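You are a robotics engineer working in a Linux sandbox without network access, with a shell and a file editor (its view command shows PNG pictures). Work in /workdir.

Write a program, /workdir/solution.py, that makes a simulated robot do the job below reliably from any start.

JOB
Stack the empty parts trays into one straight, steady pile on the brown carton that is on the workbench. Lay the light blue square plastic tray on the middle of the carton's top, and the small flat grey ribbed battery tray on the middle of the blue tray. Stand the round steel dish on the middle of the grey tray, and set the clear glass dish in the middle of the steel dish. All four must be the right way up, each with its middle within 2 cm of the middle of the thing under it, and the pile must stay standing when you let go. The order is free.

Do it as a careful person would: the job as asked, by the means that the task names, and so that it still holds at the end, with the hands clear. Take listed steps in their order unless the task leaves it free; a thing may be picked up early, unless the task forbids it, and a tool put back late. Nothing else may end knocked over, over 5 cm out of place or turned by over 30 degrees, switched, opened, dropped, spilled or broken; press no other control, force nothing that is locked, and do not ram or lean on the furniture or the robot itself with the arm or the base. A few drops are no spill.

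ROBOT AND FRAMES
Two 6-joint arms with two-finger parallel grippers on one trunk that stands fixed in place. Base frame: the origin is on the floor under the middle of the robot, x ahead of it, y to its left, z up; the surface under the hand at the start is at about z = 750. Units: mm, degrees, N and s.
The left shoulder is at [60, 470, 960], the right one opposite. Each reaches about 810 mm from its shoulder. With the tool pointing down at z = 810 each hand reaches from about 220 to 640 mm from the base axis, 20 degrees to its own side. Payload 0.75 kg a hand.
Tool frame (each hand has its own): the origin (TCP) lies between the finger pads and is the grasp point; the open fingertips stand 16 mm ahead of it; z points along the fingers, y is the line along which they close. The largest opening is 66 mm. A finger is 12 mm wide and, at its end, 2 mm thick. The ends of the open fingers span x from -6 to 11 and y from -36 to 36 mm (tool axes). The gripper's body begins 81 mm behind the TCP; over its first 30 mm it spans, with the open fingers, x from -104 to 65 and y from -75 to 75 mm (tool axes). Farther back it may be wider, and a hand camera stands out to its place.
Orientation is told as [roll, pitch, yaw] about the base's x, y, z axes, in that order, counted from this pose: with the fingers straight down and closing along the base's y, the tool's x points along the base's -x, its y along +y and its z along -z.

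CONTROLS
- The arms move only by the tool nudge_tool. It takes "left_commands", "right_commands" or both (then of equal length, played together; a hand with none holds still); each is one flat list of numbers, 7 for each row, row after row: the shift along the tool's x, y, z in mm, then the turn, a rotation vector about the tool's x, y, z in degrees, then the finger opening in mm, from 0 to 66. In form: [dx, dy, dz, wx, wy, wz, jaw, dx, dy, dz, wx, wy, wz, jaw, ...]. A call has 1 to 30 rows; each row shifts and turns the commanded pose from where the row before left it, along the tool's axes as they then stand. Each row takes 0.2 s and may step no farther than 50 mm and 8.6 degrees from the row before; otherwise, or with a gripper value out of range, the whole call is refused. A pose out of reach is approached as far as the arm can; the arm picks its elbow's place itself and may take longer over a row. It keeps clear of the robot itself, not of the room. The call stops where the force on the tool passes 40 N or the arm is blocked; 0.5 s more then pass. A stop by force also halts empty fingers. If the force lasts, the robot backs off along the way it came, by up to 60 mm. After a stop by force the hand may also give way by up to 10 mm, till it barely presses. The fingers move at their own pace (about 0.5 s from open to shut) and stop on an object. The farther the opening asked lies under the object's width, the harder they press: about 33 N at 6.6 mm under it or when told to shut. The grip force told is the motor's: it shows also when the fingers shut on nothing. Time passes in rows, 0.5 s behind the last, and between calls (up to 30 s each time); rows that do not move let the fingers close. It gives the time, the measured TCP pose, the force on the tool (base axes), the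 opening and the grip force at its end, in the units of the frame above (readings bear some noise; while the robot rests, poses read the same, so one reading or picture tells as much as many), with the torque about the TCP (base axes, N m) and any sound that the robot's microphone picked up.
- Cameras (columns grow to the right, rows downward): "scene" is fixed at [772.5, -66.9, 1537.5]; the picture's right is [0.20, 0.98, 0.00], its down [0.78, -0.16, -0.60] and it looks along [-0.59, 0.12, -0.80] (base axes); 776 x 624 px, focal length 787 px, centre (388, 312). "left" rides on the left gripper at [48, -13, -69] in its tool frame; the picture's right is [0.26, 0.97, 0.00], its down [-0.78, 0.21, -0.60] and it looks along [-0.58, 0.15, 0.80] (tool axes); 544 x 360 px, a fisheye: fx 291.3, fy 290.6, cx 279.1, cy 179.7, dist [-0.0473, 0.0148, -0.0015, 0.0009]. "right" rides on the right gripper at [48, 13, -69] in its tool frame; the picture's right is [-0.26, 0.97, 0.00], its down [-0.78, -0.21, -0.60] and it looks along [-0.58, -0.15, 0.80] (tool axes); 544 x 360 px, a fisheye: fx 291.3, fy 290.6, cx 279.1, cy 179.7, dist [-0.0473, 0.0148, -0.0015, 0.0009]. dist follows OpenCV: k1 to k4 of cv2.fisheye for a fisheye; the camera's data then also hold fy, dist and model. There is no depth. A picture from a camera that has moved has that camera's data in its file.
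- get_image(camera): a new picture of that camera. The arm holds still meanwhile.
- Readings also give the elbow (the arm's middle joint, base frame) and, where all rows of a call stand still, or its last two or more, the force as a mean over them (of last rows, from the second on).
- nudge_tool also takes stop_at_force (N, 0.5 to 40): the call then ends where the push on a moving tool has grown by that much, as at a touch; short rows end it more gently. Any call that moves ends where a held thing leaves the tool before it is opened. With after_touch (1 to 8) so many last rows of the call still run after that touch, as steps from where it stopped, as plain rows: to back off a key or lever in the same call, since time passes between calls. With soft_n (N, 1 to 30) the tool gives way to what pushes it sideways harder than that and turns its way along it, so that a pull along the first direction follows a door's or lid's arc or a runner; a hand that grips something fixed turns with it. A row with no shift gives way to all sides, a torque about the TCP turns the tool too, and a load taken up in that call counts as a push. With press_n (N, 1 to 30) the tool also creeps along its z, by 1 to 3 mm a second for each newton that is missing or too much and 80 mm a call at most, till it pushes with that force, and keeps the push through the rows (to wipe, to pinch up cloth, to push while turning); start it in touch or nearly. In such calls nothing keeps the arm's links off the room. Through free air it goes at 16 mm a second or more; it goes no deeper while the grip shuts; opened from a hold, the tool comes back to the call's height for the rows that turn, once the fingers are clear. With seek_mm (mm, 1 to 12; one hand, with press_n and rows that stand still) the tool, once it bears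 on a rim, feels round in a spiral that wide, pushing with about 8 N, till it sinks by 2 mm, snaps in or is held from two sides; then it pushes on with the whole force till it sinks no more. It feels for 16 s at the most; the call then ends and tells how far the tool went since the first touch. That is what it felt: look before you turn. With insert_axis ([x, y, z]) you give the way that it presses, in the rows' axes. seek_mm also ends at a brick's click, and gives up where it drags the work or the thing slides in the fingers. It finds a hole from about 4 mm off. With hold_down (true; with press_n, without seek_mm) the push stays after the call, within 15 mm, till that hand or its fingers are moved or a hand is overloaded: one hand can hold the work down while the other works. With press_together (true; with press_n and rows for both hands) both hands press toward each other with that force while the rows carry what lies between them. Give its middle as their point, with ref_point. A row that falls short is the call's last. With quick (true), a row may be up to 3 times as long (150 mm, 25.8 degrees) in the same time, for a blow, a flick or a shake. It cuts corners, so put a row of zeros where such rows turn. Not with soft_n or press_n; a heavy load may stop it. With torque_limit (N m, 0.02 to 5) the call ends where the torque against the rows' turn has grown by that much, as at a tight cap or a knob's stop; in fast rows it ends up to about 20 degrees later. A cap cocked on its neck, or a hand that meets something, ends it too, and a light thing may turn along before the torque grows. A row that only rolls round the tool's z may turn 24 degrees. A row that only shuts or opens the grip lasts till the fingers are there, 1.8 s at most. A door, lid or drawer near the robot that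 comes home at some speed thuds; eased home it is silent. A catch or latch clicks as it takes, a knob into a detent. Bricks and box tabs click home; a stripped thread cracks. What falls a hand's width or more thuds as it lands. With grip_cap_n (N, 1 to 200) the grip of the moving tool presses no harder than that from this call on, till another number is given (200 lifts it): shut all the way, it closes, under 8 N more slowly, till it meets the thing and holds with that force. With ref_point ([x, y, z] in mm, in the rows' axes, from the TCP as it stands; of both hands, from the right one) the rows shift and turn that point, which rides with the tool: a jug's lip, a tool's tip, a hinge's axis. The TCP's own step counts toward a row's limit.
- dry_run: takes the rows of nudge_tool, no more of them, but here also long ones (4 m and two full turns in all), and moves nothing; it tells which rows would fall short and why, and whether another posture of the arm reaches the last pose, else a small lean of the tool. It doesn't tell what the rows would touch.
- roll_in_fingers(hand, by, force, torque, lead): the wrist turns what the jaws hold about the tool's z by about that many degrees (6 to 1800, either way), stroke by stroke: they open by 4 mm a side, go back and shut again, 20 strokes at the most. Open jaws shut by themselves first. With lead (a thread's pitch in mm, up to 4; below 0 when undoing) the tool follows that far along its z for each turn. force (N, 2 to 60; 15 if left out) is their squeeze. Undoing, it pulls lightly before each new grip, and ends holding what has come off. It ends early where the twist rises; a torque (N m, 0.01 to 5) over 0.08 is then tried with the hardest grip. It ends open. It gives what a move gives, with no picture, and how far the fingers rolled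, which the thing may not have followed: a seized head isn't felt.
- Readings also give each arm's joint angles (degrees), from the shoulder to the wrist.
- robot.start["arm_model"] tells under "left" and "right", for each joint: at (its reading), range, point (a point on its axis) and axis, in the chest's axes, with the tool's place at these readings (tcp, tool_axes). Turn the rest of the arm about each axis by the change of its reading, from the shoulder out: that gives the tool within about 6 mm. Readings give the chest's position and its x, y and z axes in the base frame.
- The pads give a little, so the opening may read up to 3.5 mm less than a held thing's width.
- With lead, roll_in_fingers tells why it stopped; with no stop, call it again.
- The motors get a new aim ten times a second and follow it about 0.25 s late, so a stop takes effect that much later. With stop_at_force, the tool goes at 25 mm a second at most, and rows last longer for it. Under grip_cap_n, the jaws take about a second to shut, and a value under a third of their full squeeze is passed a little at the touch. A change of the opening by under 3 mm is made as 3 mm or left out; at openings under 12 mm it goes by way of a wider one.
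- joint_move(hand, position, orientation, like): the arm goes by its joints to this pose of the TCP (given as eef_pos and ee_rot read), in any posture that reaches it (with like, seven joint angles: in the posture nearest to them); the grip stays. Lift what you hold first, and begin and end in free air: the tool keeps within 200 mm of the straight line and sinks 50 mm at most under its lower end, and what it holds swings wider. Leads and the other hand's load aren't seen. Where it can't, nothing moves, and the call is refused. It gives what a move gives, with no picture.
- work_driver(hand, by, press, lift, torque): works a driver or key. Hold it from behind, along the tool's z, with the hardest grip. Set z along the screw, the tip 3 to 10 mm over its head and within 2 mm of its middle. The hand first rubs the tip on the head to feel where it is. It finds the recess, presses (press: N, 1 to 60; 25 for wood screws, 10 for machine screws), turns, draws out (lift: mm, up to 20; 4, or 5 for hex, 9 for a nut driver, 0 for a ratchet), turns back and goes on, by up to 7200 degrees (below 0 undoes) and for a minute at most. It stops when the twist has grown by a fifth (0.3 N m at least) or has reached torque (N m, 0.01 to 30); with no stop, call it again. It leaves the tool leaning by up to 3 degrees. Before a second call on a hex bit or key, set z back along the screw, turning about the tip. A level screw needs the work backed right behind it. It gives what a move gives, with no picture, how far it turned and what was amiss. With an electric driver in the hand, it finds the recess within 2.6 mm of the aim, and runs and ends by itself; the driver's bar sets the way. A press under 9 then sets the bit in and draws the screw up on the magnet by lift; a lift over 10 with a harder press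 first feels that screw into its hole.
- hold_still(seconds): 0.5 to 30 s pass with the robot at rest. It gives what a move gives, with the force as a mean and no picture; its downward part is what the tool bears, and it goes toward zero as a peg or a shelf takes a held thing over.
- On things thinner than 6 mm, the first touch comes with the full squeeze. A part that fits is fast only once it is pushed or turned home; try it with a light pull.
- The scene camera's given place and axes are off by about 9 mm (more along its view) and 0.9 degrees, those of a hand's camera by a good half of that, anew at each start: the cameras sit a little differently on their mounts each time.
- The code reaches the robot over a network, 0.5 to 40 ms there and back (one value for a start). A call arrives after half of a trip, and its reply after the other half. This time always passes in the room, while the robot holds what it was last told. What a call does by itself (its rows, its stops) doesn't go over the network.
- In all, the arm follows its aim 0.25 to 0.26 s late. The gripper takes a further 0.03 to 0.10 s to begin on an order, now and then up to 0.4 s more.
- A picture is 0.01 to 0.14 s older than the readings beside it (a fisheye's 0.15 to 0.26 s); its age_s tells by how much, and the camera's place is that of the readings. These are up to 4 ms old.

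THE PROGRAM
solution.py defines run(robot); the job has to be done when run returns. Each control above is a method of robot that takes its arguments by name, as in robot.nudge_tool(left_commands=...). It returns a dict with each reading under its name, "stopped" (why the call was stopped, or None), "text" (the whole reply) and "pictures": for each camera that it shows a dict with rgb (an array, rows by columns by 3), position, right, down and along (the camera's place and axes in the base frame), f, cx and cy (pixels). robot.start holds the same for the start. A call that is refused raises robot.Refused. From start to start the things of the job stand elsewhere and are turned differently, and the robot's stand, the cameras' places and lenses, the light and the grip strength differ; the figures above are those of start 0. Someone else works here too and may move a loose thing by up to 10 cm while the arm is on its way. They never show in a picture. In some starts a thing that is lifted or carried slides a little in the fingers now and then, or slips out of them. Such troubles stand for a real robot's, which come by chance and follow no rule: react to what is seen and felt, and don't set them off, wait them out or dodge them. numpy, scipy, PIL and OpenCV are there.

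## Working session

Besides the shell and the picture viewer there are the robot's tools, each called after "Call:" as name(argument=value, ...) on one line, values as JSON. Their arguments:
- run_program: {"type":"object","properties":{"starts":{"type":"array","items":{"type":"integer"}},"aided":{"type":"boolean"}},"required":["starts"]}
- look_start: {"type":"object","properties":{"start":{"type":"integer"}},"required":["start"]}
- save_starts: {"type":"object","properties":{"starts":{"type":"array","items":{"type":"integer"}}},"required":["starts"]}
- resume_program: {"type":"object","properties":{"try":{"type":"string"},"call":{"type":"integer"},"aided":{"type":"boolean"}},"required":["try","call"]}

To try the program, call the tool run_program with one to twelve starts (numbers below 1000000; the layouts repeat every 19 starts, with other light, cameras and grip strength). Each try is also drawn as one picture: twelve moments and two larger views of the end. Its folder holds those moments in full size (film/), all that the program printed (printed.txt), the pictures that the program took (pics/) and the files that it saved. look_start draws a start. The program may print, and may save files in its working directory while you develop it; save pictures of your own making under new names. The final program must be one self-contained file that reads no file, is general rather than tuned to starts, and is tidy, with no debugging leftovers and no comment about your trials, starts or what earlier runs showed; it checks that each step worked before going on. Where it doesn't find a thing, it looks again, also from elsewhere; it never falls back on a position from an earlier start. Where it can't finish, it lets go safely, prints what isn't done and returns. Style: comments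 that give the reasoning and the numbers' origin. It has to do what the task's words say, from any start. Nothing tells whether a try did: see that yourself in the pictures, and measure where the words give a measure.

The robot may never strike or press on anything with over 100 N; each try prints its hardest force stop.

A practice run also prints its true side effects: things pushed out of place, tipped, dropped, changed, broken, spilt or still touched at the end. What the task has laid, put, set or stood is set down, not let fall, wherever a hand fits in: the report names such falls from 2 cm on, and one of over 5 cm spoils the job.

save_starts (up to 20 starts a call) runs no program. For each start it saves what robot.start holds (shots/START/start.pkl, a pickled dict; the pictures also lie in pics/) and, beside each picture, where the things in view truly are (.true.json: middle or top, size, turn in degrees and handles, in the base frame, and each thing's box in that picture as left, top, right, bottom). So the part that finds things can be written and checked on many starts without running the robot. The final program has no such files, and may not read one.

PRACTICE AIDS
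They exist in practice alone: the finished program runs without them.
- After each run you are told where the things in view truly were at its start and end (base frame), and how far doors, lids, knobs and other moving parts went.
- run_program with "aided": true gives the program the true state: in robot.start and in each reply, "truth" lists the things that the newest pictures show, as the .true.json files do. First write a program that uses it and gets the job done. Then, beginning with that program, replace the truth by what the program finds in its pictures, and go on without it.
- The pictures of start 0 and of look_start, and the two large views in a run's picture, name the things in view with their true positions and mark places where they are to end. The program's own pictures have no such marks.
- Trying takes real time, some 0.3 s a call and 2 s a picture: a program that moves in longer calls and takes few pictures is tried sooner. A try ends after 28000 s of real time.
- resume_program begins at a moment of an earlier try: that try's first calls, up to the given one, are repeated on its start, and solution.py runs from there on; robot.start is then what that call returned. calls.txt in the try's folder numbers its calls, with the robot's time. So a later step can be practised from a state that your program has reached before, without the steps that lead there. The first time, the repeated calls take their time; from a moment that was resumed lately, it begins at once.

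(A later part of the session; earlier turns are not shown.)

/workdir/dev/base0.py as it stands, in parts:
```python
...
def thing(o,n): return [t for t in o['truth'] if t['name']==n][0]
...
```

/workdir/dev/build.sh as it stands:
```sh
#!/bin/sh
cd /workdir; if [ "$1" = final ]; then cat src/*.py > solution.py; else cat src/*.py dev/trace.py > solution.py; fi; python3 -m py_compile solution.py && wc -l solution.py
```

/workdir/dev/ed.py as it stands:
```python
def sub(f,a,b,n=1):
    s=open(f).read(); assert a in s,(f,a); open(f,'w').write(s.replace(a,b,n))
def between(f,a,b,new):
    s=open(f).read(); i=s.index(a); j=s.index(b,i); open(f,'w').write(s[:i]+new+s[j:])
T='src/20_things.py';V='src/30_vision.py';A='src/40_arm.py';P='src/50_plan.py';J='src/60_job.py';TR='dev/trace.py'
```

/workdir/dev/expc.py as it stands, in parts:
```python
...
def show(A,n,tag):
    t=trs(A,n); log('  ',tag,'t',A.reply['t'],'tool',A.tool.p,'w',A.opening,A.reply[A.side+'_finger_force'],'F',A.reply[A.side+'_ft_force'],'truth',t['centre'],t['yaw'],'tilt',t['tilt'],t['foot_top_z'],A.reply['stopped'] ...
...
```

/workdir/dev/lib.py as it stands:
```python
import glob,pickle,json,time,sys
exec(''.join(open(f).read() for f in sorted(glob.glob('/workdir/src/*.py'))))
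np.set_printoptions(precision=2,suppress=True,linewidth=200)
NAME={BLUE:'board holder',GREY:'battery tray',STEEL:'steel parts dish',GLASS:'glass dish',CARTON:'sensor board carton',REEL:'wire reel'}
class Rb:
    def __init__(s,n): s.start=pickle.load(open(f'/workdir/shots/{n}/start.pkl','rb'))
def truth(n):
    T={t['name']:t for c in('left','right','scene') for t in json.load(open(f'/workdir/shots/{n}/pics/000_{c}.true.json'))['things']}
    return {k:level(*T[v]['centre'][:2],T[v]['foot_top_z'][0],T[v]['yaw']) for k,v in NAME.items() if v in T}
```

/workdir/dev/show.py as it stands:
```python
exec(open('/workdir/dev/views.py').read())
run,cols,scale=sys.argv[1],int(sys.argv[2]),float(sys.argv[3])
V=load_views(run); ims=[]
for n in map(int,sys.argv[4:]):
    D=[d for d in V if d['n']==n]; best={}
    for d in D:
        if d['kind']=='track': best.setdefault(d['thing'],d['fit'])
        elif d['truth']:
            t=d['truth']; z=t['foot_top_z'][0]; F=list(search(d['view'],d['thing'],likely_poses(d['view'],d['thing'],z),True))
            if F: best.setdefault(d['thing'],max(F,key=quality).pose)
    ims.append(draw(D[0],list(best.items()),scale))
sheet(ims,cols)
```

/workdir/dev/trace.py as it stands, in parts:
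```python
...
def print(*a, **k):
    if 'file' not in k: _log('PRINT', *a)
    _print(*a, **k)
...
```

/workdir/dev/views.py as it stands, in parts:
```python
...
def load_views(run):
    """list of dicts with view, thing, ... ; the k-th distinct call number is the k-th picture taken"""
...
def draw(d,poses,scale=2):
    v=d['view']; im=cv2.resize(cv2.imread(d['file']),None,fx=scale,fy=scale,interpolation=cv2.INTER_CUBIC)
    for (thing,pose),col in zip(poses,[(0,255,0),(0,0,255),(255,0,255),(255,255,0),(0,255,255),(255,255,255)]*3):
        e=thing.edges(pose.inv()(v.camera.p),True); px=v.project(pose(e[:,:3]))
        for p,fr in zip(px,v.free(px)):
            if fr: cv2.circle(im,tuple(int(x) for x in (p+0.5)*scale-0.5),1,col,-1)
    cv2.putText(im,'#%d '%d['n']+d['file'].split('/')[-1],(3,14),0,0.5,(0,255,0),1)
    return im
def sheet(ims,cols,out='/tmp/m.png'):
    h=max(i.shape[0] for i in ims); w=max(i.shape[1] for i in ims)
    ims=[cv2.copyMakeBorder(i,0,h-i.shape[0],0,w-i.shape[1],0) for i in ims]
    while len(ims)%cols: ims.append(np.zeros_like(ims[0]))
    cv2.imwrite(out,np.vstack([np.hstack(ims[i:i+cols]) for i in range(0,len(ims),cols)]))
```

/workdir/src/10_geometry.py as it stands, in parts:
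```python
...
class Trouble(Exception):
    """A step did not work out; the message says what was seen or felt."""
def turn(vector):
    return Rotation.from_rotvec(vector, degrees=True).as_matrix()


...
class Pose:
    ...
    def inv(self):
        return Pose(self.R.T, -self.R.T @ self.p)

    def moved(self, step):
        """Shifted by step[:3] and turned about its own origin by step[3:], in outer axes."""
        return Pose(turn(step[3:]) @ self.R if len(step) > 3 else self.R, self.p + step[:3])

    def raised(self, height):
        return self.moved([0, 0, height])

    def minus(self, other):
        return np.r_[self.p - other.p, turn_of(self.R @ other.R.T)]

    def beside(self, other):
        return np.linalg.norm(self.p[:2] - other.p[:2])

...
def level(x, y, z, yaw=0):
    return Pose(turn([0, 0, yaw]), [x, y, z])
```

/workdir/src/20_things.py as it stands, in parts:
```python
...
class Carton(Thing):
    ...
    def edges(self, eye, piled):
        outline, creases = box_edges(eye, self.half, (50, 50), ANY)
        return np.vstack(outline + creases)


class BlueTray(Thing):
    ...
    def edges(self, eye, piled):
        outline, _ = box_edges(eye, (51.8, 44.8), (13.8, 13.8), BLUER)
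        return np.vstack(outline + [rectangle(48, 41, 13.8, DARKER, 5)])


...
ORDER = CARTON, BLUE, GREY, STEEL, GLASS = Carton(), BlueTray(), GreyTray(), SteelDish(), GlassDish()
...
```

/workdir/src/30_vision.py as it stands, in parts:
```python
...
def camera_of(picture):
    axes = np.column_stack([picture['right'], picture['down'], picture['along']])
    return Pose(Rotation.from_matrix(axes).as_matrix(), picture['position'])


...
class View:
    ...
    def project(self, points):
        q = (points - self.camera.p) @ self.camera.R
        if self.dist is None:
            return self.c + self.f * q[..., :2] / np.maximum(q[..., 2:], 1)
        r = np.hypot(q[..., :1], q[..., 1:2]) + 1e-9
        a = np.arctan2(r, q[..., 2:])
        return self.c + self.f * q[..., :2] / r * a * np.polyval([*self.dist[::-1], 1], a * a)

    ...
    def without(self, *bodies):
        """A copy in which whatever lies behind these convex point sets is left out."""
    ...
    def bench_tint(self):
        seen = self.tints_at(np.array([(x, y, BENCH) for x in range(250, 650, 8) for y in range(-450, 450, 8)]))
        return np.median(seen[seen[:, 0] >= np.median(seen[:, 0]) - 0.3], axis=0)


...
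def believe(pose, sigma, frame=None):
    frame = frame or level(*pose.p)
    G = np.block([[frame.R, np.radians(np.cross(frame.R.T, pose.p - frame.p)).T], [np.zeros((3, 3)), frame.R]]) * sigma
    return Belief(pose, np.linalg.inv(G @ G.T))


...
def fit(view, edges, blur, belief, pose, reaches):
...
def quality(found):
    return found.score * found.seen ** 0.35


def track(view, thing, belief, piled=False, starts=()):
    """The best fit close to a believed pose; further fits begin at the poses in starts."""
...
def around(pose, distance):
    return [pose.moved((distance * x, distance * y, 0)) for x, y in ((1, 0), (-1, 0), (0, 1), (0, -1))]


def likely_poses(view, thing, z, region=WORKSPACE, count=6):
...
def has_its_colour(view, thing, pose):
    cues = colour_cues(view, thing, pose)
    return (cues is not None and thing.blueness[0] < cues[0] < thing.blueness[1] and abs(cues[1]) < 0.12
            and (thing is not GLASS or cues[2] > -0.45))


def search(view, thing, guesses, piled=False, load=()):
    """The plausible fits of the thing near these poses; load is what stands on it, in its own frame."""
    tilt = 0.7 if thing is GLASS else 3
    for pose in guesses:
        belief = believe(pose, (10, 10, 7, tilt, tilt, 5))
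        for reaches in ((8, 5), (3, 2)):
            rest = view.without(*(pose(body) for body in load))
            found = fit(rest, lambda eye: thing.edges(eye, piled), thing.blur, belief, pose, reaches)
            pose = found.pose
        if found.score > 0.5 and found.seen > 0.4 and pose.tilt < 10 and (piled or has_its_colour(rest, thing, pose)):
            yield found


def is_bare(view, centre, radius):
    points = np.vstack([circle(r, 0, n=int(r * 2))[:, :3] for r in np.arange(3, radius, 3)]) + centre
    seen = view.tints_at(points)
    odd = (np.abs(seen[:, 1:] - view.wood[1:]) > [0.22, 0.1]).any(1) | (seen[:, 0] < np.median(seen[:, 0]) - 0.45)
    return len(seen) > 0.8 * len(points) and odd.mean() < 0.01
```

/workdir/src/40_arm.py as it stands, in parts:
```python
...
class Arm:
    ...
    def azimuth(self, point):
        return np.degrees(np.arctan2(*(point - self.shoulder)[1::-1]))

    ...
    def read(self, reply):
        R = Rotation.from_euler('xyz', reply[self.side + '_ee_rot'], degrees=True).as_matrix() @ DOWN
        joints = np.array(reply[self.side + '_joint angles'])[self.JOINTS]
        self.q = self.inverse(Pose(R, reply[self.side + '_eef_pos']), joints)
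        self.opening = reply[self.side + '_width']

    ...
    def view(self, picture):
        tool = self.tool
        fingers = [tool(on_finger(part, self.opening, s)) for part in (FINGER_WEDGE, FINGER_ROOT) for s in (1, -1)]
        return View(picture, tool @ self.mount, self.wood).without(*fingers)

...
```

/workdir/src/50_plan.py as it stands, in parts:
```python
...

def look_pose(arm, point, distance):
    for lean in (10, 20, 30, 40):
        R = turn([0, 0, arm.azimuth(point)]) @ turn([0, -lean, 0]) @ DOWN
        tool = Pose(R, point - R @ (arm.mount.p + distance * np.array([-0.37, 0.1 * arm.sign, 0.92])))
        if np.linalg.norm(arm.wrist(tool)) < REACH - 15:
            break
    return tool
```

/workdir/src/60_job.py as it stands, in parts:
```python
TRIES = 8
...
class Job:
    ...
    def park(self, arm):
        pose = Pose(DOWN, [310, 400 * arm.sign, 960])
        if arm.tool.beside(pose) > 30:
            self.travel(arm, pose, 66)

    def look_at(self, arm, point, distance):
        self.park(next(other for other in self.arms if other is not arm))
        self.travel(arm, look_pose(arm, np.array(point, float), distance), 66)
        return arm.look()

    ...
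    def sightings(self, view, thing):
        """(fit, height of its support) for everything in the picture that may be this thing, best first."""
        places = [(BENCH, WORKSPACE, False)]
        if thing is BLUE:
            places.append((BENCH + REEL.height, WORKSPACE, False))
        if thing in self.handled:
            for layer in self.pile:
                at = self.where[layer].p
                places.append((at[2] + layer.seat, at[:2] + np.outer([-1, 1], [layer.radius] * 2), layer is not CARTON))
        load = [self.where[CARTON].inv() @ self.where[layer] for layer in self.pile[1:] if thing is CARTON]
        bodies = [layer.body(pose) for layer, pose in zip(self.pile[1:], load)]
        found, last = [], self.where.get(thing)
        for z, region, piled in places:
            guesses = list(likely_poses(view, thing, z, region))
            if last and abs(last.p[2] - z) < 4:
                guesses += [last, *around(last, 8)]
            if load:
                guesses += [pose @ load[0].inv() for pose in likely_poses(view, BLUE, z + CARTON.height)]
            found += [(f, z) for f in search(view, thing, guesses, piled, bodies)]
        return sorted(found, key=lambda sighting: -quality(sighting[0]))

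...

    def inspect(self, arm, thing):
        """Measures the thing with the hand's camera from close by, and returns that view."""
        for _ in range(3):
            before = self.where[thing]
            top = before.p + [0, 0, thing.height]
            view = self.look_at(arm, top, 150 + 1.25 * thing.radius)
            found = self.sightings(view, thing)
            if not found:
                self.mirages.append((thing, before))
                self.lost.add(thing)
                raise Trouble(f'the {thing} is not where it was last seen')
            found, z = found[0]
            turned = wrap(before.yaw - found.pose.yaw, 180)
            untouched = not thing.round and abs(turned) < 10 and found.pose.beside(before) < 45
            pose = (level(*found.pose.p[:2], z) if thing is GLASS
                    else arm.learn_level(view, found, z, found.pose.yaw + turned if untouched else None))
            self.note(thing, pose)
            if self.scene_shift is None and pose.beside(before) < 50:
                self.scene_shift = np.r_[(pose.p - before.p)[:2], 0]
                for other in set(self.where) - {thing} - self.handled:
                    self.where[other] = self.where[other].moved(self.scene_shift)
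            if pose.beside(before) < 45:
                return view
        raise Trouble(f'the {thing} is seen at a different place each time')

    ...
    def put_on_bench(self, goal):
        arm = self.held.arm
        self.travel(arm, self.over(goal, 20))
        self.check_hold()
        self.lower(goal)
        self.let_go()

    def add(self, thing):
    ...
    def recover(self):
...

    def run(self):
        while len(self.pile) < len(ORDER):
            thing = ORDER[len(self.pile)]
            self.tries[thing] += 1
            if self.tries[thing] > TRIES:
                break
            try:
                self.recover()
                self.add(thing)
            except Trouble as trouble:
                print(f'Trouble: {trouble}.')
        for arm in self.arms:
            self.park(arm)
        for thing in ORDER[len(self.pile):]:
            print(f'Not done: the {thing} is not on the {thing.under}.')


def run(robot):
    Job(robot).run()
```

View /tmp/m.png

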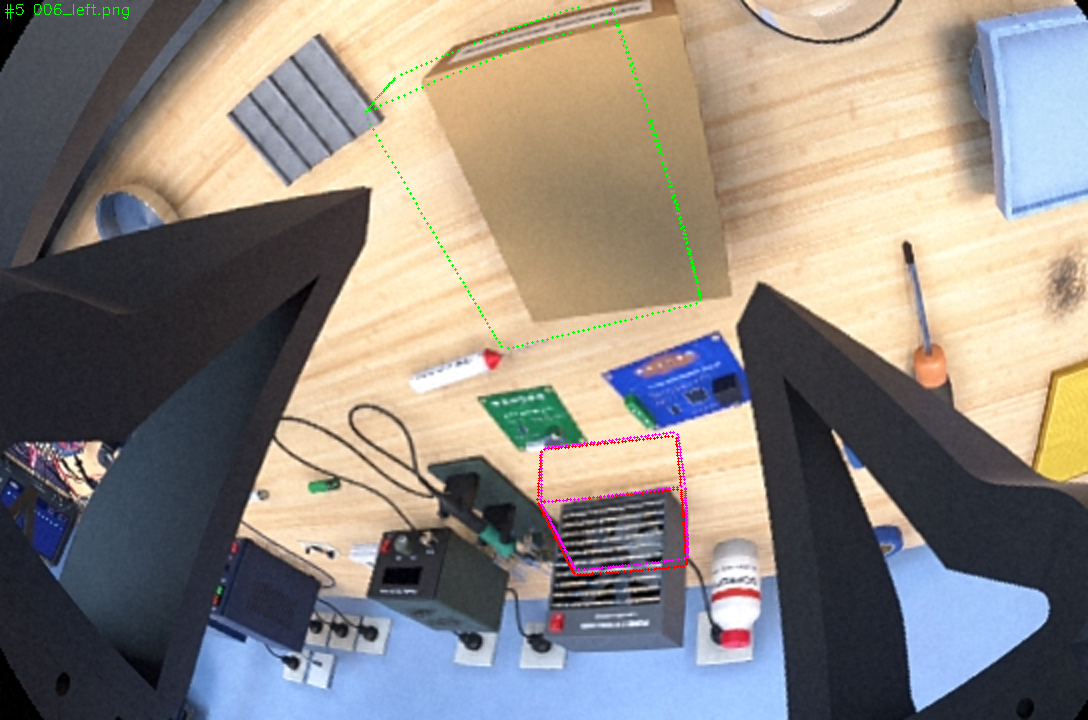

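```bash
cd /workdir && ls runs | tr '\n' ' '; cat > dev/bench_sight.py <<'EOF'
"""close looks with a perturbed camera: is the thing found, and is the best sighting the right one?"""
exec(open('/workdir/dev/views.py').read())
np.set_printoptions(precision=1,suppress=True,linewidth=200)
import os
from multiprocessing import Pool
def cases():
    out=[]
    for run in sorted(os.listdir('/workdir/runs')):
        if run[:3] not in sys.argv[1].split(','): continue
        seen={}
        V=load_views(run); layers=0
        for d in V:
            if d['kind']!='sight' or d['side']=='scene' or not d['truth']: continue
            t=d['truth']; c=np.array(t['centre'])
            if np.linalg.norm(d['view'].camera.p-c)>330: continue
            if d['thing'] is CARTON and any(e['n']==d['n'] and e['kind']=='track' for e in V): continue
            if seen.get(d['thing'],0)>=1: continue
            seen[d['thing']]=seen.get(d['thing'],0)+1
            out.append((run,d))
    return out
C=cases()
def one(i):
    run,d=C[i]; t=d['truth']; thing=d['thing']; v=d['view']; rng=np.random.default_rng(i)
    T=level(*t['centre'][:2],t['foot_top_z'][0],t['yaw'])
    z=round(T.p[2]/10)*10
    F=[track(v,thing,believe(p,(12,12,8,4,4,6)),False,around(p,10)) for p in [T,*around(T,18)]]
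    f=max(F,key=quality); rel=v.camera.inv()@f.pose
    if thing.round: f.pose.R[:]=turn(np.cross([0,0,1],f.pose.R[:,2])*57.3)@T.R; rel=v.camera.inv()@f.pose
    cam0=(T@rel.inv()) if thing is not GLASS else v.camera.moved(T.p-f.pose.p)
    res=[]
    for k in range(int(sys.argv[2])):
        s=1 if thing is CARTON else 0.5
        e=rng.normal(size=6)*[7,7,6,3*s,3*s,4]
        v.camera=cam0.moved(e); want=v.camera@cam0.inv()@T
        job=Job.__new__(Job); job.pile=[CARTON]; job.handled=set(); job.mirages=[]
        job.where={thing:level(*(T.p[:2]+rng.normal(size=2)*10),z,T.yaw)}
        t0=time.process_time(); S=job.sightings(v,thing); dt=time.process_time()-t0
        if not S: res.append('none'); continue
        g=S[0][0].pose; a=v.project(g([0,0,thing.height])); b=v.project(want([0,0,thing.height]))
        res.append('ok' if np.linalg.norm(a-b)<4 else 'WRONG%.0f/%.2f'%(np.linalg.norm(a-b),S[0][0].score))
    return run,d['n'],thing.name,f.score,res,dt
with Pool(2) as p: R=p.map(one,range(len(C)))
tot={}
for run,n,name,sc,res,dt in R:
    a=tot.setdefault(name,[0,0,0]); a[0]+=res.count('ok'); a[1]+=len(res); a[2]=max(a[2],dt)
    if res.count('ok')<len(res): print(run,n,name,'%.2f'%sc,[r for r in res if r!='ok'])
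print(tot)
EOF
time OMP_NUM_THREADS=1 python3 dev/bench_sight.py 012,013 6
```

```text
002_start6 003_start0 003_start14 003_start7 004_start0 005_start0 005_start7 006_start0 007_start2 008_start2 010_start0 011_start0 011_start1 012_start0 012_start1 012_start3 013_start15 013_start4 013_start5 013_start8 013_start9 012_start0 5 carton 0.68 ['none', 'WRONG7/0.63']
012_start1 5 carton 0.81 ['WRONG8/0.56', 'WRONG7/0.54']
012_start3 5 carton 0.73 ['none']
013_start15 5 carton 0.69 ['none', 'WRONG13/0.50', 'none']
013_start15 7 blue tray 0.84 ['WRONG13/0.61']
013_start4 5 carton 0.73 ['none', 'none']
013_start5 7 carton 0.77 ['WRONG9/0.54', 'WRONG9/0.53']
013_start8 5 carton 0.70 ['WRONG6/0.64', 'WRONG6/0.63', 'none']
{'carton': [33, 48, 1.3775986320000015], 'blue tray': [41, 42, 2.5328862230000055], 'grey tray': [42, 42, 0.8956050809999994], 'steel dish': [42, 42, 0.32913499999999374], 'glass dish': [42, 42, 0.35243485500000205]}
real	2m24.747s
user	4m4.142s
sys	0m2.274s
```

```bash
cd /workdir && cp -r src old/src_v3 && python3 - <<'EOF'
exec(open('dev/ed.py').read())
between(V,'def search(','def is_bare(','''def search(view, thing, guesses, piled=False, load=()):
    """The plausible fits of the thing near these poses, best first; load is what stands on it, in its own frame."""
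    def attempt(pose, z, reach):
        tilt = 0.7 if thing is GLASS else 3
        for reaches in ((reach, 8, 5), (3, 2)):
            belief = believe(level(*pose.p[:2], z, pose.yaw), (12, 12, 8, tilt, tilt, 6))
            rest = view.without(*(pose(body) for body in load))
            found = fit(rest, lambda eye: thing.edges(eye, piled), thing.blur, belief, pose, reaches)
            pose = found.pose
        return found

    def plausible(found):
        rest = view.without(*(found.pose(body) for body in load))
        return found.seen > 0.4 and found.pose.tilt < 12 and (piled or has_its_colour(rest, thing, found.pose))

    z = guesses[0].p[2]
    fits = list(filter(plausible, (attempt(pose, z, reach) for pose in guesses for reach in (8, 20))))
    if fits:
        best = max(fits, key=quality).pose
        fits += filter(plausible, (attempt(pose, z, 10) for pose in (*around(best, 6), best.raised(8), best.raised(-8))))
    return [found for found in fits if found.score > 0.5]


''')
sub(J,'''                guesses += [last, *around(last, 8)]
''','''                guesses += [last, *likely_poses(view, thing, z, last.p[:2] + [[-50, -50], [50, 50]], 3)]
''')
EOF
time OMP_NUM_THREADS=1 python3 dev/bench_sight.py 012,013 6
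```

```text
013_start5 7 carton 0.77 ['WRONG10/0.54', 'WRONG9/0.53']
013_start8 5 carton 0.70 ['none']
{'carton': [45, 48, 1.9917394539999993], 'blue tray': [42, 42, 3.318104366], 'grey tray': [42, 42, 1.3000640029999886], 'steel dish': [42, 42, 0.5943955360000075], 'glass dish': [42, 42, 0.5371091649999897]}
real	2m50.888s
user	4m42.862s
sys	0m1.932s
```

```bash
cd /workdir && cat > dev/t5.py <<'EOF'
import sys
sys.argv=['x','013','0']
src=open('/workdir/dev/bench_sight.py').read()
exec(src[:src.index('def one(')])
ims=[]
allc=[]
sys.argv=['x','012,013','0']; C=cases()
for i,(run,d) in enumerate(C):
    if (run,d['n']) not in (('013_start5',7),('013_start8',5)): continue
    t=d['truth']; thing=d['thing']; v=d['view']; rng=np.random.default_rng(i)
    T=level(*t['centre'][:2],t['foot_top_z'][0],t['yaw']); z=750
    F=[track(v,thing,believe(p,(12,12,8,4,4,6)),False,around(p,10)) for p in [T,*around(T,18)]]
    f=max(F,key=quality); rel=v.camera.inv()@f.pose; cam0=T@rel.inv()
    for k in range(6):
        e=rng.normal(size=6)*[7,7,6,3,3,4]
        v.camera=cam0.moved(e); want=v.camera@cam0.inv()@T
        job=Job.__new__(Job); job.pile=[CARTON]; job.handled=set(); job.mirages=[]
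        job.where={thing:level(*(T.p[:2]+rng.normal(size=2)*10),z,T.yaw)}
        S=job.sightings(v,thing)
        if not S or np.linalg.norm(v.project(S[0][0].pose([0,0,50]))-v.project(want([0,0,50])))>4:
            print(run,e,want.minus(T),S and S[0][0].pose.minus(want))
            ims.append(draw(d,[(thing,want),(thing,job.where[thing])]+[(thing,s[0].pose) for s in S[:1]],1.3))
sheet(ims,2)
EOF
python3 dev/t5.py
```

```text
013_start5 [  2.5  10.6 -10.7   5.1  -0.1  -3.2] [ -0.9  27.5 -16.9   5.1  -0.1  -3.2] [-18.8  -0.8  22.7  -2.7  -0.5  -1.2]
013_start5 [15.3  8.5 -6.1  3.9  1.9  0.9] [  7.2  29.1 -15.3   3.9   1.9   0.9] [-14.6  -1.3  19.4  -2.5  -2.9  -1.1]
013_start8 [-8.3  0.  -7.4  0.1  4.9  3.6] [-28.4   6.7 -15.7   0.1   4.9   3.6] []
```

View /tmp/m.png

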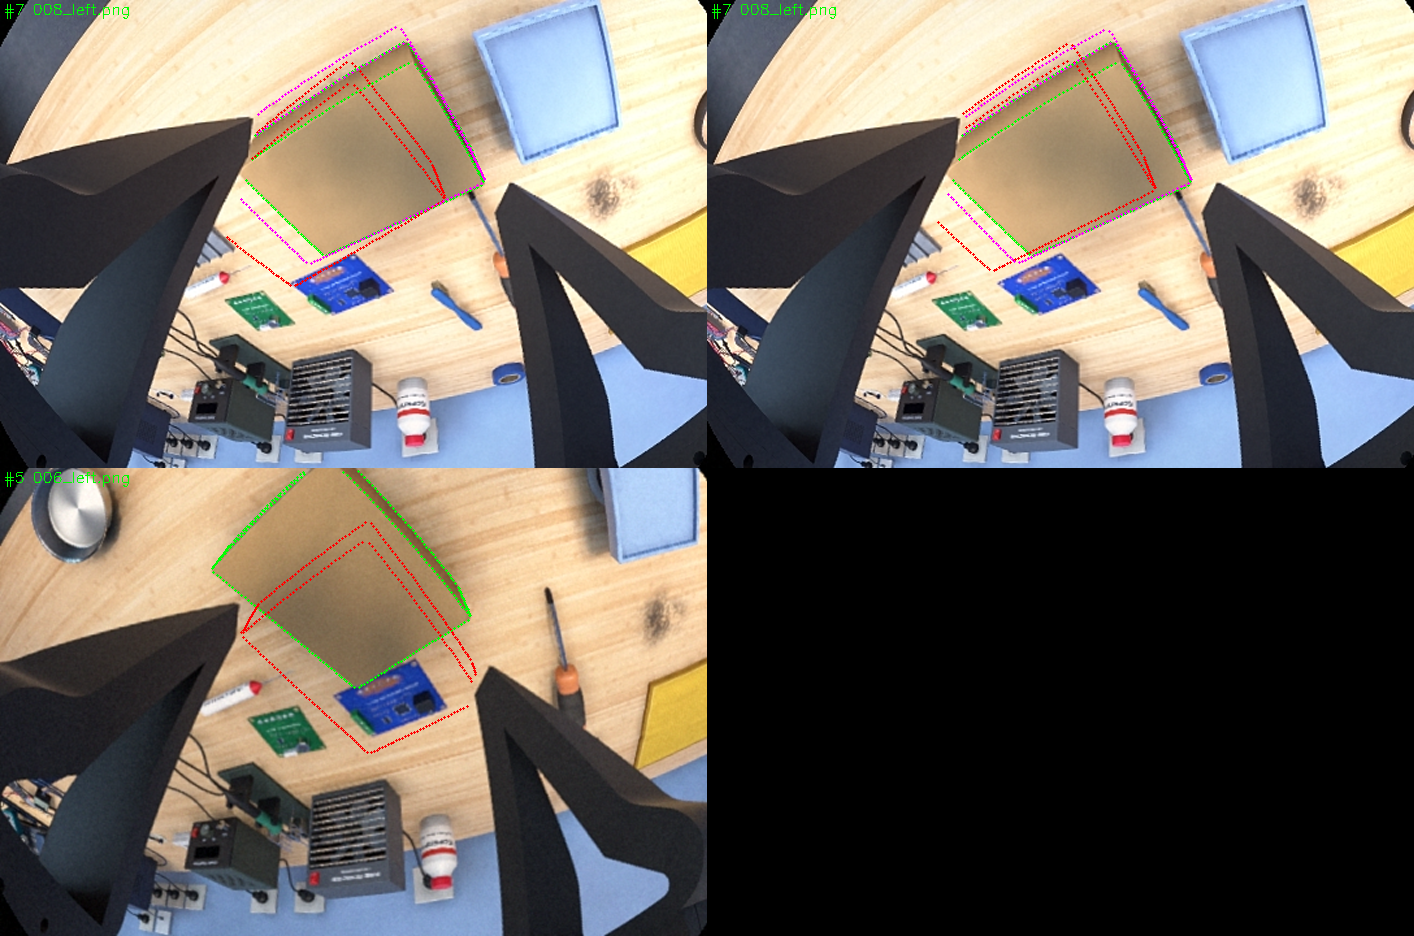

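```bash
cd /workdir && python3 - <<'EOF'
exec(open('dev/ed.py').read())
between(V,'    if fits:\n        best = max','    return [found for found in fits if','''    for _ in range(2 if fits else 0):
        best = max(fits, key=quality).pose
        ray = 0.06 * (best.p - view.camera.p)
        fits += filter(plausible, (attempt(pose, z, 10) for pose in (*around(best, 7), best.moved(ray), best.moved(-ray))))
''')
between(J,'    def inspect(self, arm, thing):','            found, z = found[0]\n','''    def inspect(self, arm, thing):
        """Measures the thing with the hand's camera from close by, and returns that view."""
        missed = False
        for _ in range(4):
            before = self.where[thing]
            top = before.p + [0, 0, thing.height]
            view = self.look_at(arm, top, 150 + 1.25 * thing.radius + 80 * missed, 25 * missed)
            found = self.sightings(view, thing)
            if not found and missed:
                self.mirages.append((thing, before))
                self.lost.add(thing)
                raise Trouble(f'the {thing} is not where it was last seen')
            missed = not found
            if missed:
                continue
''')
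sub(J,'''    def look_at(self, arm, point, distance):''','''    def look_at(self, arm, point, distance, swing=0):''')
sub(J,'look_pose(arm, np.array(point, float), distance)','look_pose(arm, np.array(point, float), distance, swing)')
sub(P,'def look_pose(arm, point, distance):','def look_pose(arm, point, distance, swing):')
sub(P,'arm.azimuth(point)])','arm.azimuth(point) + swing * arm.sign])')
sub(P,'[-0.37, 0.1 * arm.sign, 0.92]','[-0.4, 0.1 * arm.sign, 0.91]')
EOF
cat dev/surv2.py; time OMP_NUM_THREADS=1 python3 dev/bench_sight.py 012,013 8
```

```text
import sys; sys.path.insert(0,'dev')
from kin0 import *
from scipy.optimize import least_squares
np.set_printoptions(precision=1,suppress=True,linewidth=200)
D=pickle.load(open('dev/surv.pkl','rb'))
for s in(0,7,14):
  st=pickle.load(open(f'shots/{s}/start.pkl','rb'))
  for side in('left','right'):
    K=Kin(st,side); d=[x for x in D if x[0]==s and x[1]==side]
    def obs(x):
        R,p=x[3]; Rt,pt=x[4]; return np.r_[pt-p,Rot.from_matrix(Rt@R.T).as_rotvec(degrees=True)]
    Y=np.array([obs(x) for x in d])
    def jac(x):
        q=x[2]; p,R=K.fk(q); return np.column_stack([-K.err(q+e*.01,p,R)/.01 for e in np.eye(6)])
    def toolm(x):
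        R=x[3][0]; A=np.zeros((6,6)); A[:3,:3]=R; A[3:,3:]=R; return A
    print(s,side,'mean',Y.mean(0),'mad',1.48*np.median(abs(Y-np.median(Y,0)),0))
    for name,f in(('tool',toolm),('joint',jac),('joint+tp',lambda x:np.hstack([jac(x),toolm(x)[:,:3]])),('joint+bp',lambda x:np.hstack([jac(x),np.eye(6)[:,:3]])),('tool+base',lambda x:np.hstack([toolm(x),np.eye(6)]))):
        A=np.array([f(x) for x in d]); w=np.array([1,1,1,2,2,2])
        r=least_squares(lambda c:np.r_[((A@c-Y)*w).ravel(),c*.05],np.zeros(A.shape[2]),loss='soft_l1')
        print('   ',name,1.48*np.median(abs(A@r.x-Y),0),r.x)
# lag statistics
rows=[]
for s in(0,7,14):
  st=pickle.load(open(f'shots/{s}/start.pkl','rb'))
  for side in('left','right'):
    K=Kin(st,side); d=[x for x in D if x[0]==s and x[1]==side]; qs=[x[2] for x in d]
    lag=np.array([K.ik(*x[8],x[2])-x[2] for x in d])[1:]; dq=np.diff(qs,axis=0)
    print(s,side,'up',np.array2string(np.array([np.median(lag[dq[:,i]>1,i]) for i in range(6)]),precision=2),'down',np.array2string(np.array([np.median(lag[dq[:,i]<-1,i]) for i in range(6)]),precision=2))
013_start5 7 carton 0.77 ['WRONG10/0.54', 'WRONG9/0.53', 'WRONG10/0.68']
013_start8 5 carton 0.70 ['none']
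{'carton': [60, 64, 2.2252042970000048], 'blue tray': [56, 56, 3.8025760630000036], 'grey tray': [56, 56, 1.514776002000005], 'steel dish': [56, 56, 0.7056329870000013], 'glass dish': [56, 56, 0.752569023999996]}
real	4m53.676s
user	8m24.602s
sys	0m1.640s
```

```bash
cd /workdir && cat > dev/t5.py <<'EOF'
import sys
sys.argv=['x','013','0']
src=open('/workdir/dev/bench_sight.py').read()
exec(src[:src.index('def one(')])
sys.argv=['x','012,013','0']; C=cases()
for i,(run,d) in enumerate(C):
    if (run,d['n']) not in (('013_start5',7),): continue
    t=d['truth']; thing=d['thing']; v=d['view']; rng=np.random.default_rng(i)
    T=level(*t['centre'][:2],t['foot_top_z'][0],t['yaw']); z=750
    F=[track(v,thing,believe(p,(12,12,8,4,4,6)),False,around(p,10)) for p in [T,*around(T,18)]]
    f=max(F,key=quality); rel=v.camera.inv()@f.pose; cam0=T@rel.inv()
    for k in range(8):
        e=rng.normal(size=6)*[7,7,6,3,3,4]
        v.camera=cam0.moved(e); want=v.camera@cam0.inv()@T
        job=Job.__new__(Job); job.pile=[CARTON]; job.handled=set(); job.mirages=[]
        job.where={thing:level(*(T.p[:2]+rng.normal(size=2)*10),z,T.yaw)}
        S=job.sightings(v,thing)
        if not S or np.linalg.norm(v.project(S[0][0].pose([0,0,50]))-v.project(want([0,0,50])))>4:
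            print(run,e,want.minus(T),S and S[0][0].pose.minus(want))
            for R in ((10,8,5),(5,4),(3,2)):
              for sz in (8,14):
                g=fit(v,lambda e:thing.edges(e,False),0.5,believe(level(*want.p[:2],750,want.yaw),(12,12,sz,3,3,6)),want,R); print('  ',R,sz,g.pose.minus(want),'%.2f'%g.score)
EOF
python3 dev/t5.py
```

```text
013_start5 [  2.5  10.6 -10.7   5.1  -0.1  -3.2] [ -0.9  27.5 -16.9   5.1  -0.1  -3.2] [-18.8  -0.8  22.7  -2.7  -0.5  -1.2]
   (10, 8, 5) 8 [-0.1 -0.5  0.  -2.   0.3 -0.8] 0.64
   (10, 8, 5) 14 [ 0.1 -0.6 -0.4 -2.1  0.2 -0.9] 0.63
   (5, 4) 8 [-0.2 -0.2  0.2 -1.3  0.2 -0.6] 0.69
   (5, 4) 14 [-0.  -0.3 -0.1 -1.3  0.1 -0.6] 0.69
   (3, 2) 8 [-0.1 -0.   0.2 -0.1  0.  -0. ] 0.77
   (3, 2) 14 [-0.  -0.1  0.  -0.1 -0.  -0. ] 0.77
013_start5 [15.3  8.5 -6.1  3.9  1.9  0.9] [  7.2  29.1 -15.3   3.9   1.9   0.9] [-14.6  -1.3  19.4  -2.5  -2.9  -1.1]
   (10, 8, 5) 8 [ 0.1 -0.4 -0.1 -1.7 -0.1 -0.6] 0.66
   (10, 8, 5) 14 [ 0.3 -0.6 -0.6 -1.8 -0.2 -0.7] 0.66
   (5, 4) 8 [-0.1 -0.2  0.2 -0.8 -0.1 -0.3] 0.74
   (5, 4) 14 [ 0.1 -0.3 -0.2 -0.8 -0.1 -0.3] 0.74
   (3, 2) 8 [-0.1 -0.   0.1 -0.1 -0.1 -0. ] 0.77
   (3, 2) 14 [-0.  -0.1  0.  -0.1 -0.1 -0. ] 0.77
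013_start5 [ 0.6 -1.4 -1.6  4.   4.3 -4.9] [-26.9   8.  -16.1   4.    4.3  -4.9] [  0.7  -0.1   4.8  -2.9 -14.2  -1.4]
   (10, 8, 5) 8 [ 0.2 -0.5 -0.2 -1.8 -0.3 -0.6] 0.66
   (10, 8, 5) 14 [ 0.5 -0.7 -0.8 -1.9 -0.4 -0.6] 0.65
   (5, 4) 8 [ 0.1 -0.2  0.1 -0.9 -0.2 -0.3] 0.73
   (5, 4) 14 [ 0.2 -0.3 -0.3 -0.9 -0.3 -0.3] 0.74
   (3, 2) 8 [-0.  -0.   0.1 -0.1 -0.2 -0. ] 0.77
   (3, 2) 14 [ 0.1 -0.1 -0.  -0.1 -0.3 -0. ] 0.77
```

```bash
cd /workdir && python3 - <<'EOF'
exec(open('dev/ed.py').read())
sub(V,"def search(view, thing, guesses, piled=False, load=()):","def search(view, thing, z, guesses, piled=False, load=()):")
sub(V,"def attempt(pose, z, reach):","def attempt(pose, reach):")
sub(V,"    z = guesses[0].p[2]\n","")
sub(V,"attempt(pose, z, reach) for","attempt(pose, reach) for")
between(V,'    for _ in range(2 if fits else 0):','    return [found for found in fits if','''    if fits:
        best = max(fits, key=quality).pose
        best = level(*best.p, best.yaw)
        ray = 0.06 * (best.p - view.camera.p)
        fits += filter(plausible, (attempt(pose, 10) for pose in (best, *around(best, 7), best.moved(ray), best.moved(-ray))))
''')
sub(J,"search(view, thing, guesses, piled, bodies)","search(view, thing, z, guesses, piled, bodies)")
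sub(J,'''                guesses += [last, *likely_poses(view, thing, z, last.p[:2] + [[-50, -50], [50, 50]], 3)]
''','''                near = last.p[:2] + [[-60, -60], [60, 60]]
                guesses += [last] + [pose for off in (-15, 0, 15) for pose in likely_poses(view, thing, z + off, near, 2)]
''')
sub('dev/show.py',"search(d['view'],d['thing'],likely","search(d['view'],d['thing'],z,likely")
sub('dev/bench_sight.py',"            if seen.get(d['thing'],0)>=1: continue","            if seen.get(d['thing'],0)>=1 or (len(sys.argv)>3 and d['thing'].name[:4]!=sys.argv[3]): continue")
EOF
time OMP_NUM_THREADS=1 python3 dev/bench_sight.py 012,013 25 cart
```

```text
012_start1 5 carton 0.81 ['WRONG6/0.66', 'WRONG7/0.67', 'WRONG44/0.57']
012_start3 5 carton 0.73 ['none']
{'carton': [196, 200, 2.679172766999983]}
real	4m3.845s
user	7m41.361s
sys	0m1.214s
```

```bash
cd /workdir && python3 - <<'EOF'
exec(open('dev/ed.py').read())
sub(J,'''            missed = not found
''','''            missed = not found or (found[0][0].score < 0.6 and not missed)
''')
sub(J,'''            if pose.beside(before) < 45:
                return view''','''            if pose.beside(before) < 45 and (found.pose.tilt < 3 or looks > 1):
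                return view''')
sub(J,'''        missed = False
        for _ in range(4):''','''        missed = False
        for looks in range(1, 6):''')
EOF
cat > dev/bench_scene.py <<'EOF'
exec(open('/workdir/dev/lib.py').read())
from multiprocessing import Pool
def one(n):
    st=Rb(n).start; pic=st['pictures']['scene']; v=View(pic,camera_of(pic)); v.wood=v.bench_tint(); T=truth(n); out=[]
    for thing in ORDER:
        job=Job.__new__(Job); job.pile=[CARTON]; job.handled=set(); job.where={}
        S=job.sightings(v,thing)
        good=[quality(f) for f,z in S if f.pose.beside(T[thing])<50 and abs(z-T[thing].p[2])<10]; bad=[(quality(f),f,z) for f,z in S if not(f.pose.beside(T[thing])<50 and abs(z-T[thing].p[2])<10)]
        g=max(good,default=0); b=bad[0] if bad else (0,)
        if g<0.6 or b[0]>g-0.08: out.append('%s good %.2f bad %.2f %s'%(thing.name[:5],g,b[0],b[0] and (b[1].pose.p-T[thing].p).round()))
    return n,out
with Pool(2) as p:
    for n,o in p.imap(one,range(39)):
        if o: print(n,*o,sep=' | ')
EOF
time OMP_NUM_THREADS=1 python3 dev/bench_scene.py
```

```text
1 | blue  good 0.64 bad 0.59 [-19.  30. -16.]
2 | blue  good 0.00 bad 0.00 0 | steel good 0.00 bad 0.00 0
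3 | blue  good 0.68 bad 0.66 [-18.  -8. -23.]
4 | blue  good 0.73 bad 0.70 [  5.  -3. -16.]
5 | glass good 0.00 bad 0.00 0
6 | blue  good 0.62 bad 0.60 [-15.  19. -20.]
7 | blue  good 0.65 bad 0.65 [-28.  12. -24.] | glass good 0.55 bad 0.00 0
8 | blue  good 0.63 bad 0.63 [  4.   1. -23.] | steel good 0.57 bad 0.00 0
9 | blue  good 0.63 bad 0.62 [-26.  16. -22.]
10 | blue  good 0.64 bad 0.61 [ -6.  17. -18.] | glass good 0.52 bad 0.45 [ 291. -656.    3.]
11 | blue  good 0.65 bad 0.61 [ 15.  15. -19.]
12 | blue  good 0.70 bad 0.69 [ 13. -16. -19.]
13 | blue  good 0.65 bad 0.65 [ 10.  13. -25.] | glass good 0.00 bad 0.00 0
14 | blue  good 0.65 bad 0.64 [ 14.  21. -21.] | glass good 0.00 bad 0.00 0
15 | blue  good 0.66 bad 0.68 [-24.   3. -31.]
16 | blue  good 0.64 bad 0.63 [-21.  49.  -9.] | glass good 0.00 bad 0.00 0
17 | blue  good 0.66 bad 0.64 [-27. -28. -20.] | grey  good 0.69 bad 0.70 [-28. -48. -13.]
18 | blue  good 0.72 bad 0.67 [-2. 10. -9.]
19 | blue  good 0.69 bad 0.63 [  0.   7. -21.]
20 | blue  good 0.76 bad 0.74 [ -0.   2. -13.]
21 | blue  good 0.64 bad 0.62 [ 17.  20. -20.]
22 | blue  good 0.76 bad 0.73 [ 14.  -9. -18.]
23 | blue  good 0.71 bad 0.67 [-25.  23.  -4.]
24 | blue  good 0.64 bad 0.65 [-19.  23. -27.]
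25 | blue  good 0.64 bad 0.63 [  2.  20. -21.]
27 | blue  good 0.64 bad 0.65 [-26.   4. -28.] | steel good 0.54 bad 0.00 0 | glass good 0.00 bad 0.00 0
28 | blue  good 0.68 bad 0.69 [-22. -20. -22.]
29 | blue  good 0.65 bad 0.61 [-11. -20. -14.] | steel good 0.78 bad 0.80 [-19. -49. -20.]
30 | blue  good 0.67 bad 0.66 [ -7.  28. -20.]
31 | blue  good 0.67 bad 0.68 [ -7.   9. -29.] | glass good 0.57 bad 0.00 0
32 | glass good 0.00 bad 0.53 [ 311. -541.   -1.]
33 | blue  good 0.70 bad 0.68 [ -5. -13. -10.]
34 | blue  good 0.65 bad 0.68 [-20.  18. -38.]
35 | blue  good 0.68 bad 0.63 [-26.  33. -10.] | glass good 0.51 bad 0.00 0
36 | blue  good 0.71 bad 0.71 [  9.   6. -19.]
37 | blue  good 0.68 bad 0.64 [  0.  30. -13.]
38 | blue  good 0.71 bad 0.68 [ -5.  -5. -14.]
real	2m6.156s
user	3m57.292s
sys	0m3.762s
```

```bash
cd /workdir && python3 - <<'EOF'
exec(open('dev/ed.py').read())
sub(J,'''            found += [(f, z) for f in search(view, thing, z, guesses, piled, bodies)]
        return sorted(found, key=lambda sighting: -quality(sighting[0]))''','''            found += [(f, z) for f in search(view, thing, z, guesses, piled, bodies)]
        return sorted(found, key=lambda s: 0.004 * abs(s[0].pose.p[2] - s[1]) - quality(s[0]))''')
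between(J,'    def run(self):','def run(robot)','''    def run(self):
        while len(self.pile) < len(ORDER):
            thing = ORDER[len(self.pile)]
            self.tries[thing] += 1
            if self.tries[thing] > TRIES:
                break
            try:
                self.recover()
                self.add(thing)
            except (Trouble, self.robot.Refused) as trouble:
                print(f'Trouble: {trouble}.')
        for step in (self.recover, self.give_up_hold, *(lambda arm=arm: self.park(arm) for arm in self.arms)):
            try:
                step()
            except (Trouble, self.robot.Refused) as trouble:
                print(f'Trouble: {trouble}.')
        for thing in ORDER[len(self.pile):]:
            print(f'Not done: the {thing} is not on the {thing.under}.')

    def give_up_hold(self):
        if self.held:
            self.put_on_bench(self.where[self.held.thing])


''')
EOF
sed -i 's/^        g=max(good.*/        g=max(good,default=0); b=bad[0] if bad else (0,); ok=S and S[0][0].pose.beside(T[thing])<50 and abs(S[0][1]-T[thing].p[2])<10/; s/if g<0.6 or b\[0\]>g-0.08:/if not ok:/' dev/bench_scene.py; sh dev/build.sh;  OMP_NUM_THREADS=1 python3 dev/bench_scene.py
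```

```text
1166 solution.py
2 | blue  good 0.00 bad 0.00 0 | steel good 0.00 bad 0.00 0
5 | glass good 0.00 bad 0.00 0
7 | blue  good 0.65 bad 0.62 [-43.  35. -42.]
13 | blue  good 0.65 bad 0.64 [  9.  20. -29.] | glass good 0.00 bad 0.00 0
14 | blue  good 0.65 bad 0.62 [ -6.  52. -42.] | glass good 0.00 bad 0.00 0
15 | blue  good 0.66 bad 0.68 [-24.   3. -32.]
16 | glass good 0.00 bad 0.00 0
24 | blue  good 0.64 bad 0.65 [-19.  23. -27.]
27 | blue  good 0.64 bad 0.62 [-31.  14. -36.] | glass good 0.00 bad 0.00 0
28 | blue  good 0.68 bad 0.69 [-23. -20. -23.]
31 | blue  good 0.67 bad 0.67 [-13.  23. -37.]
32 | glass good 0.00 bad 0.53 [ 311. -541.   -1.]
34 | blue  good 0.65 bad 0.68 [-21.  21. -40.]
```

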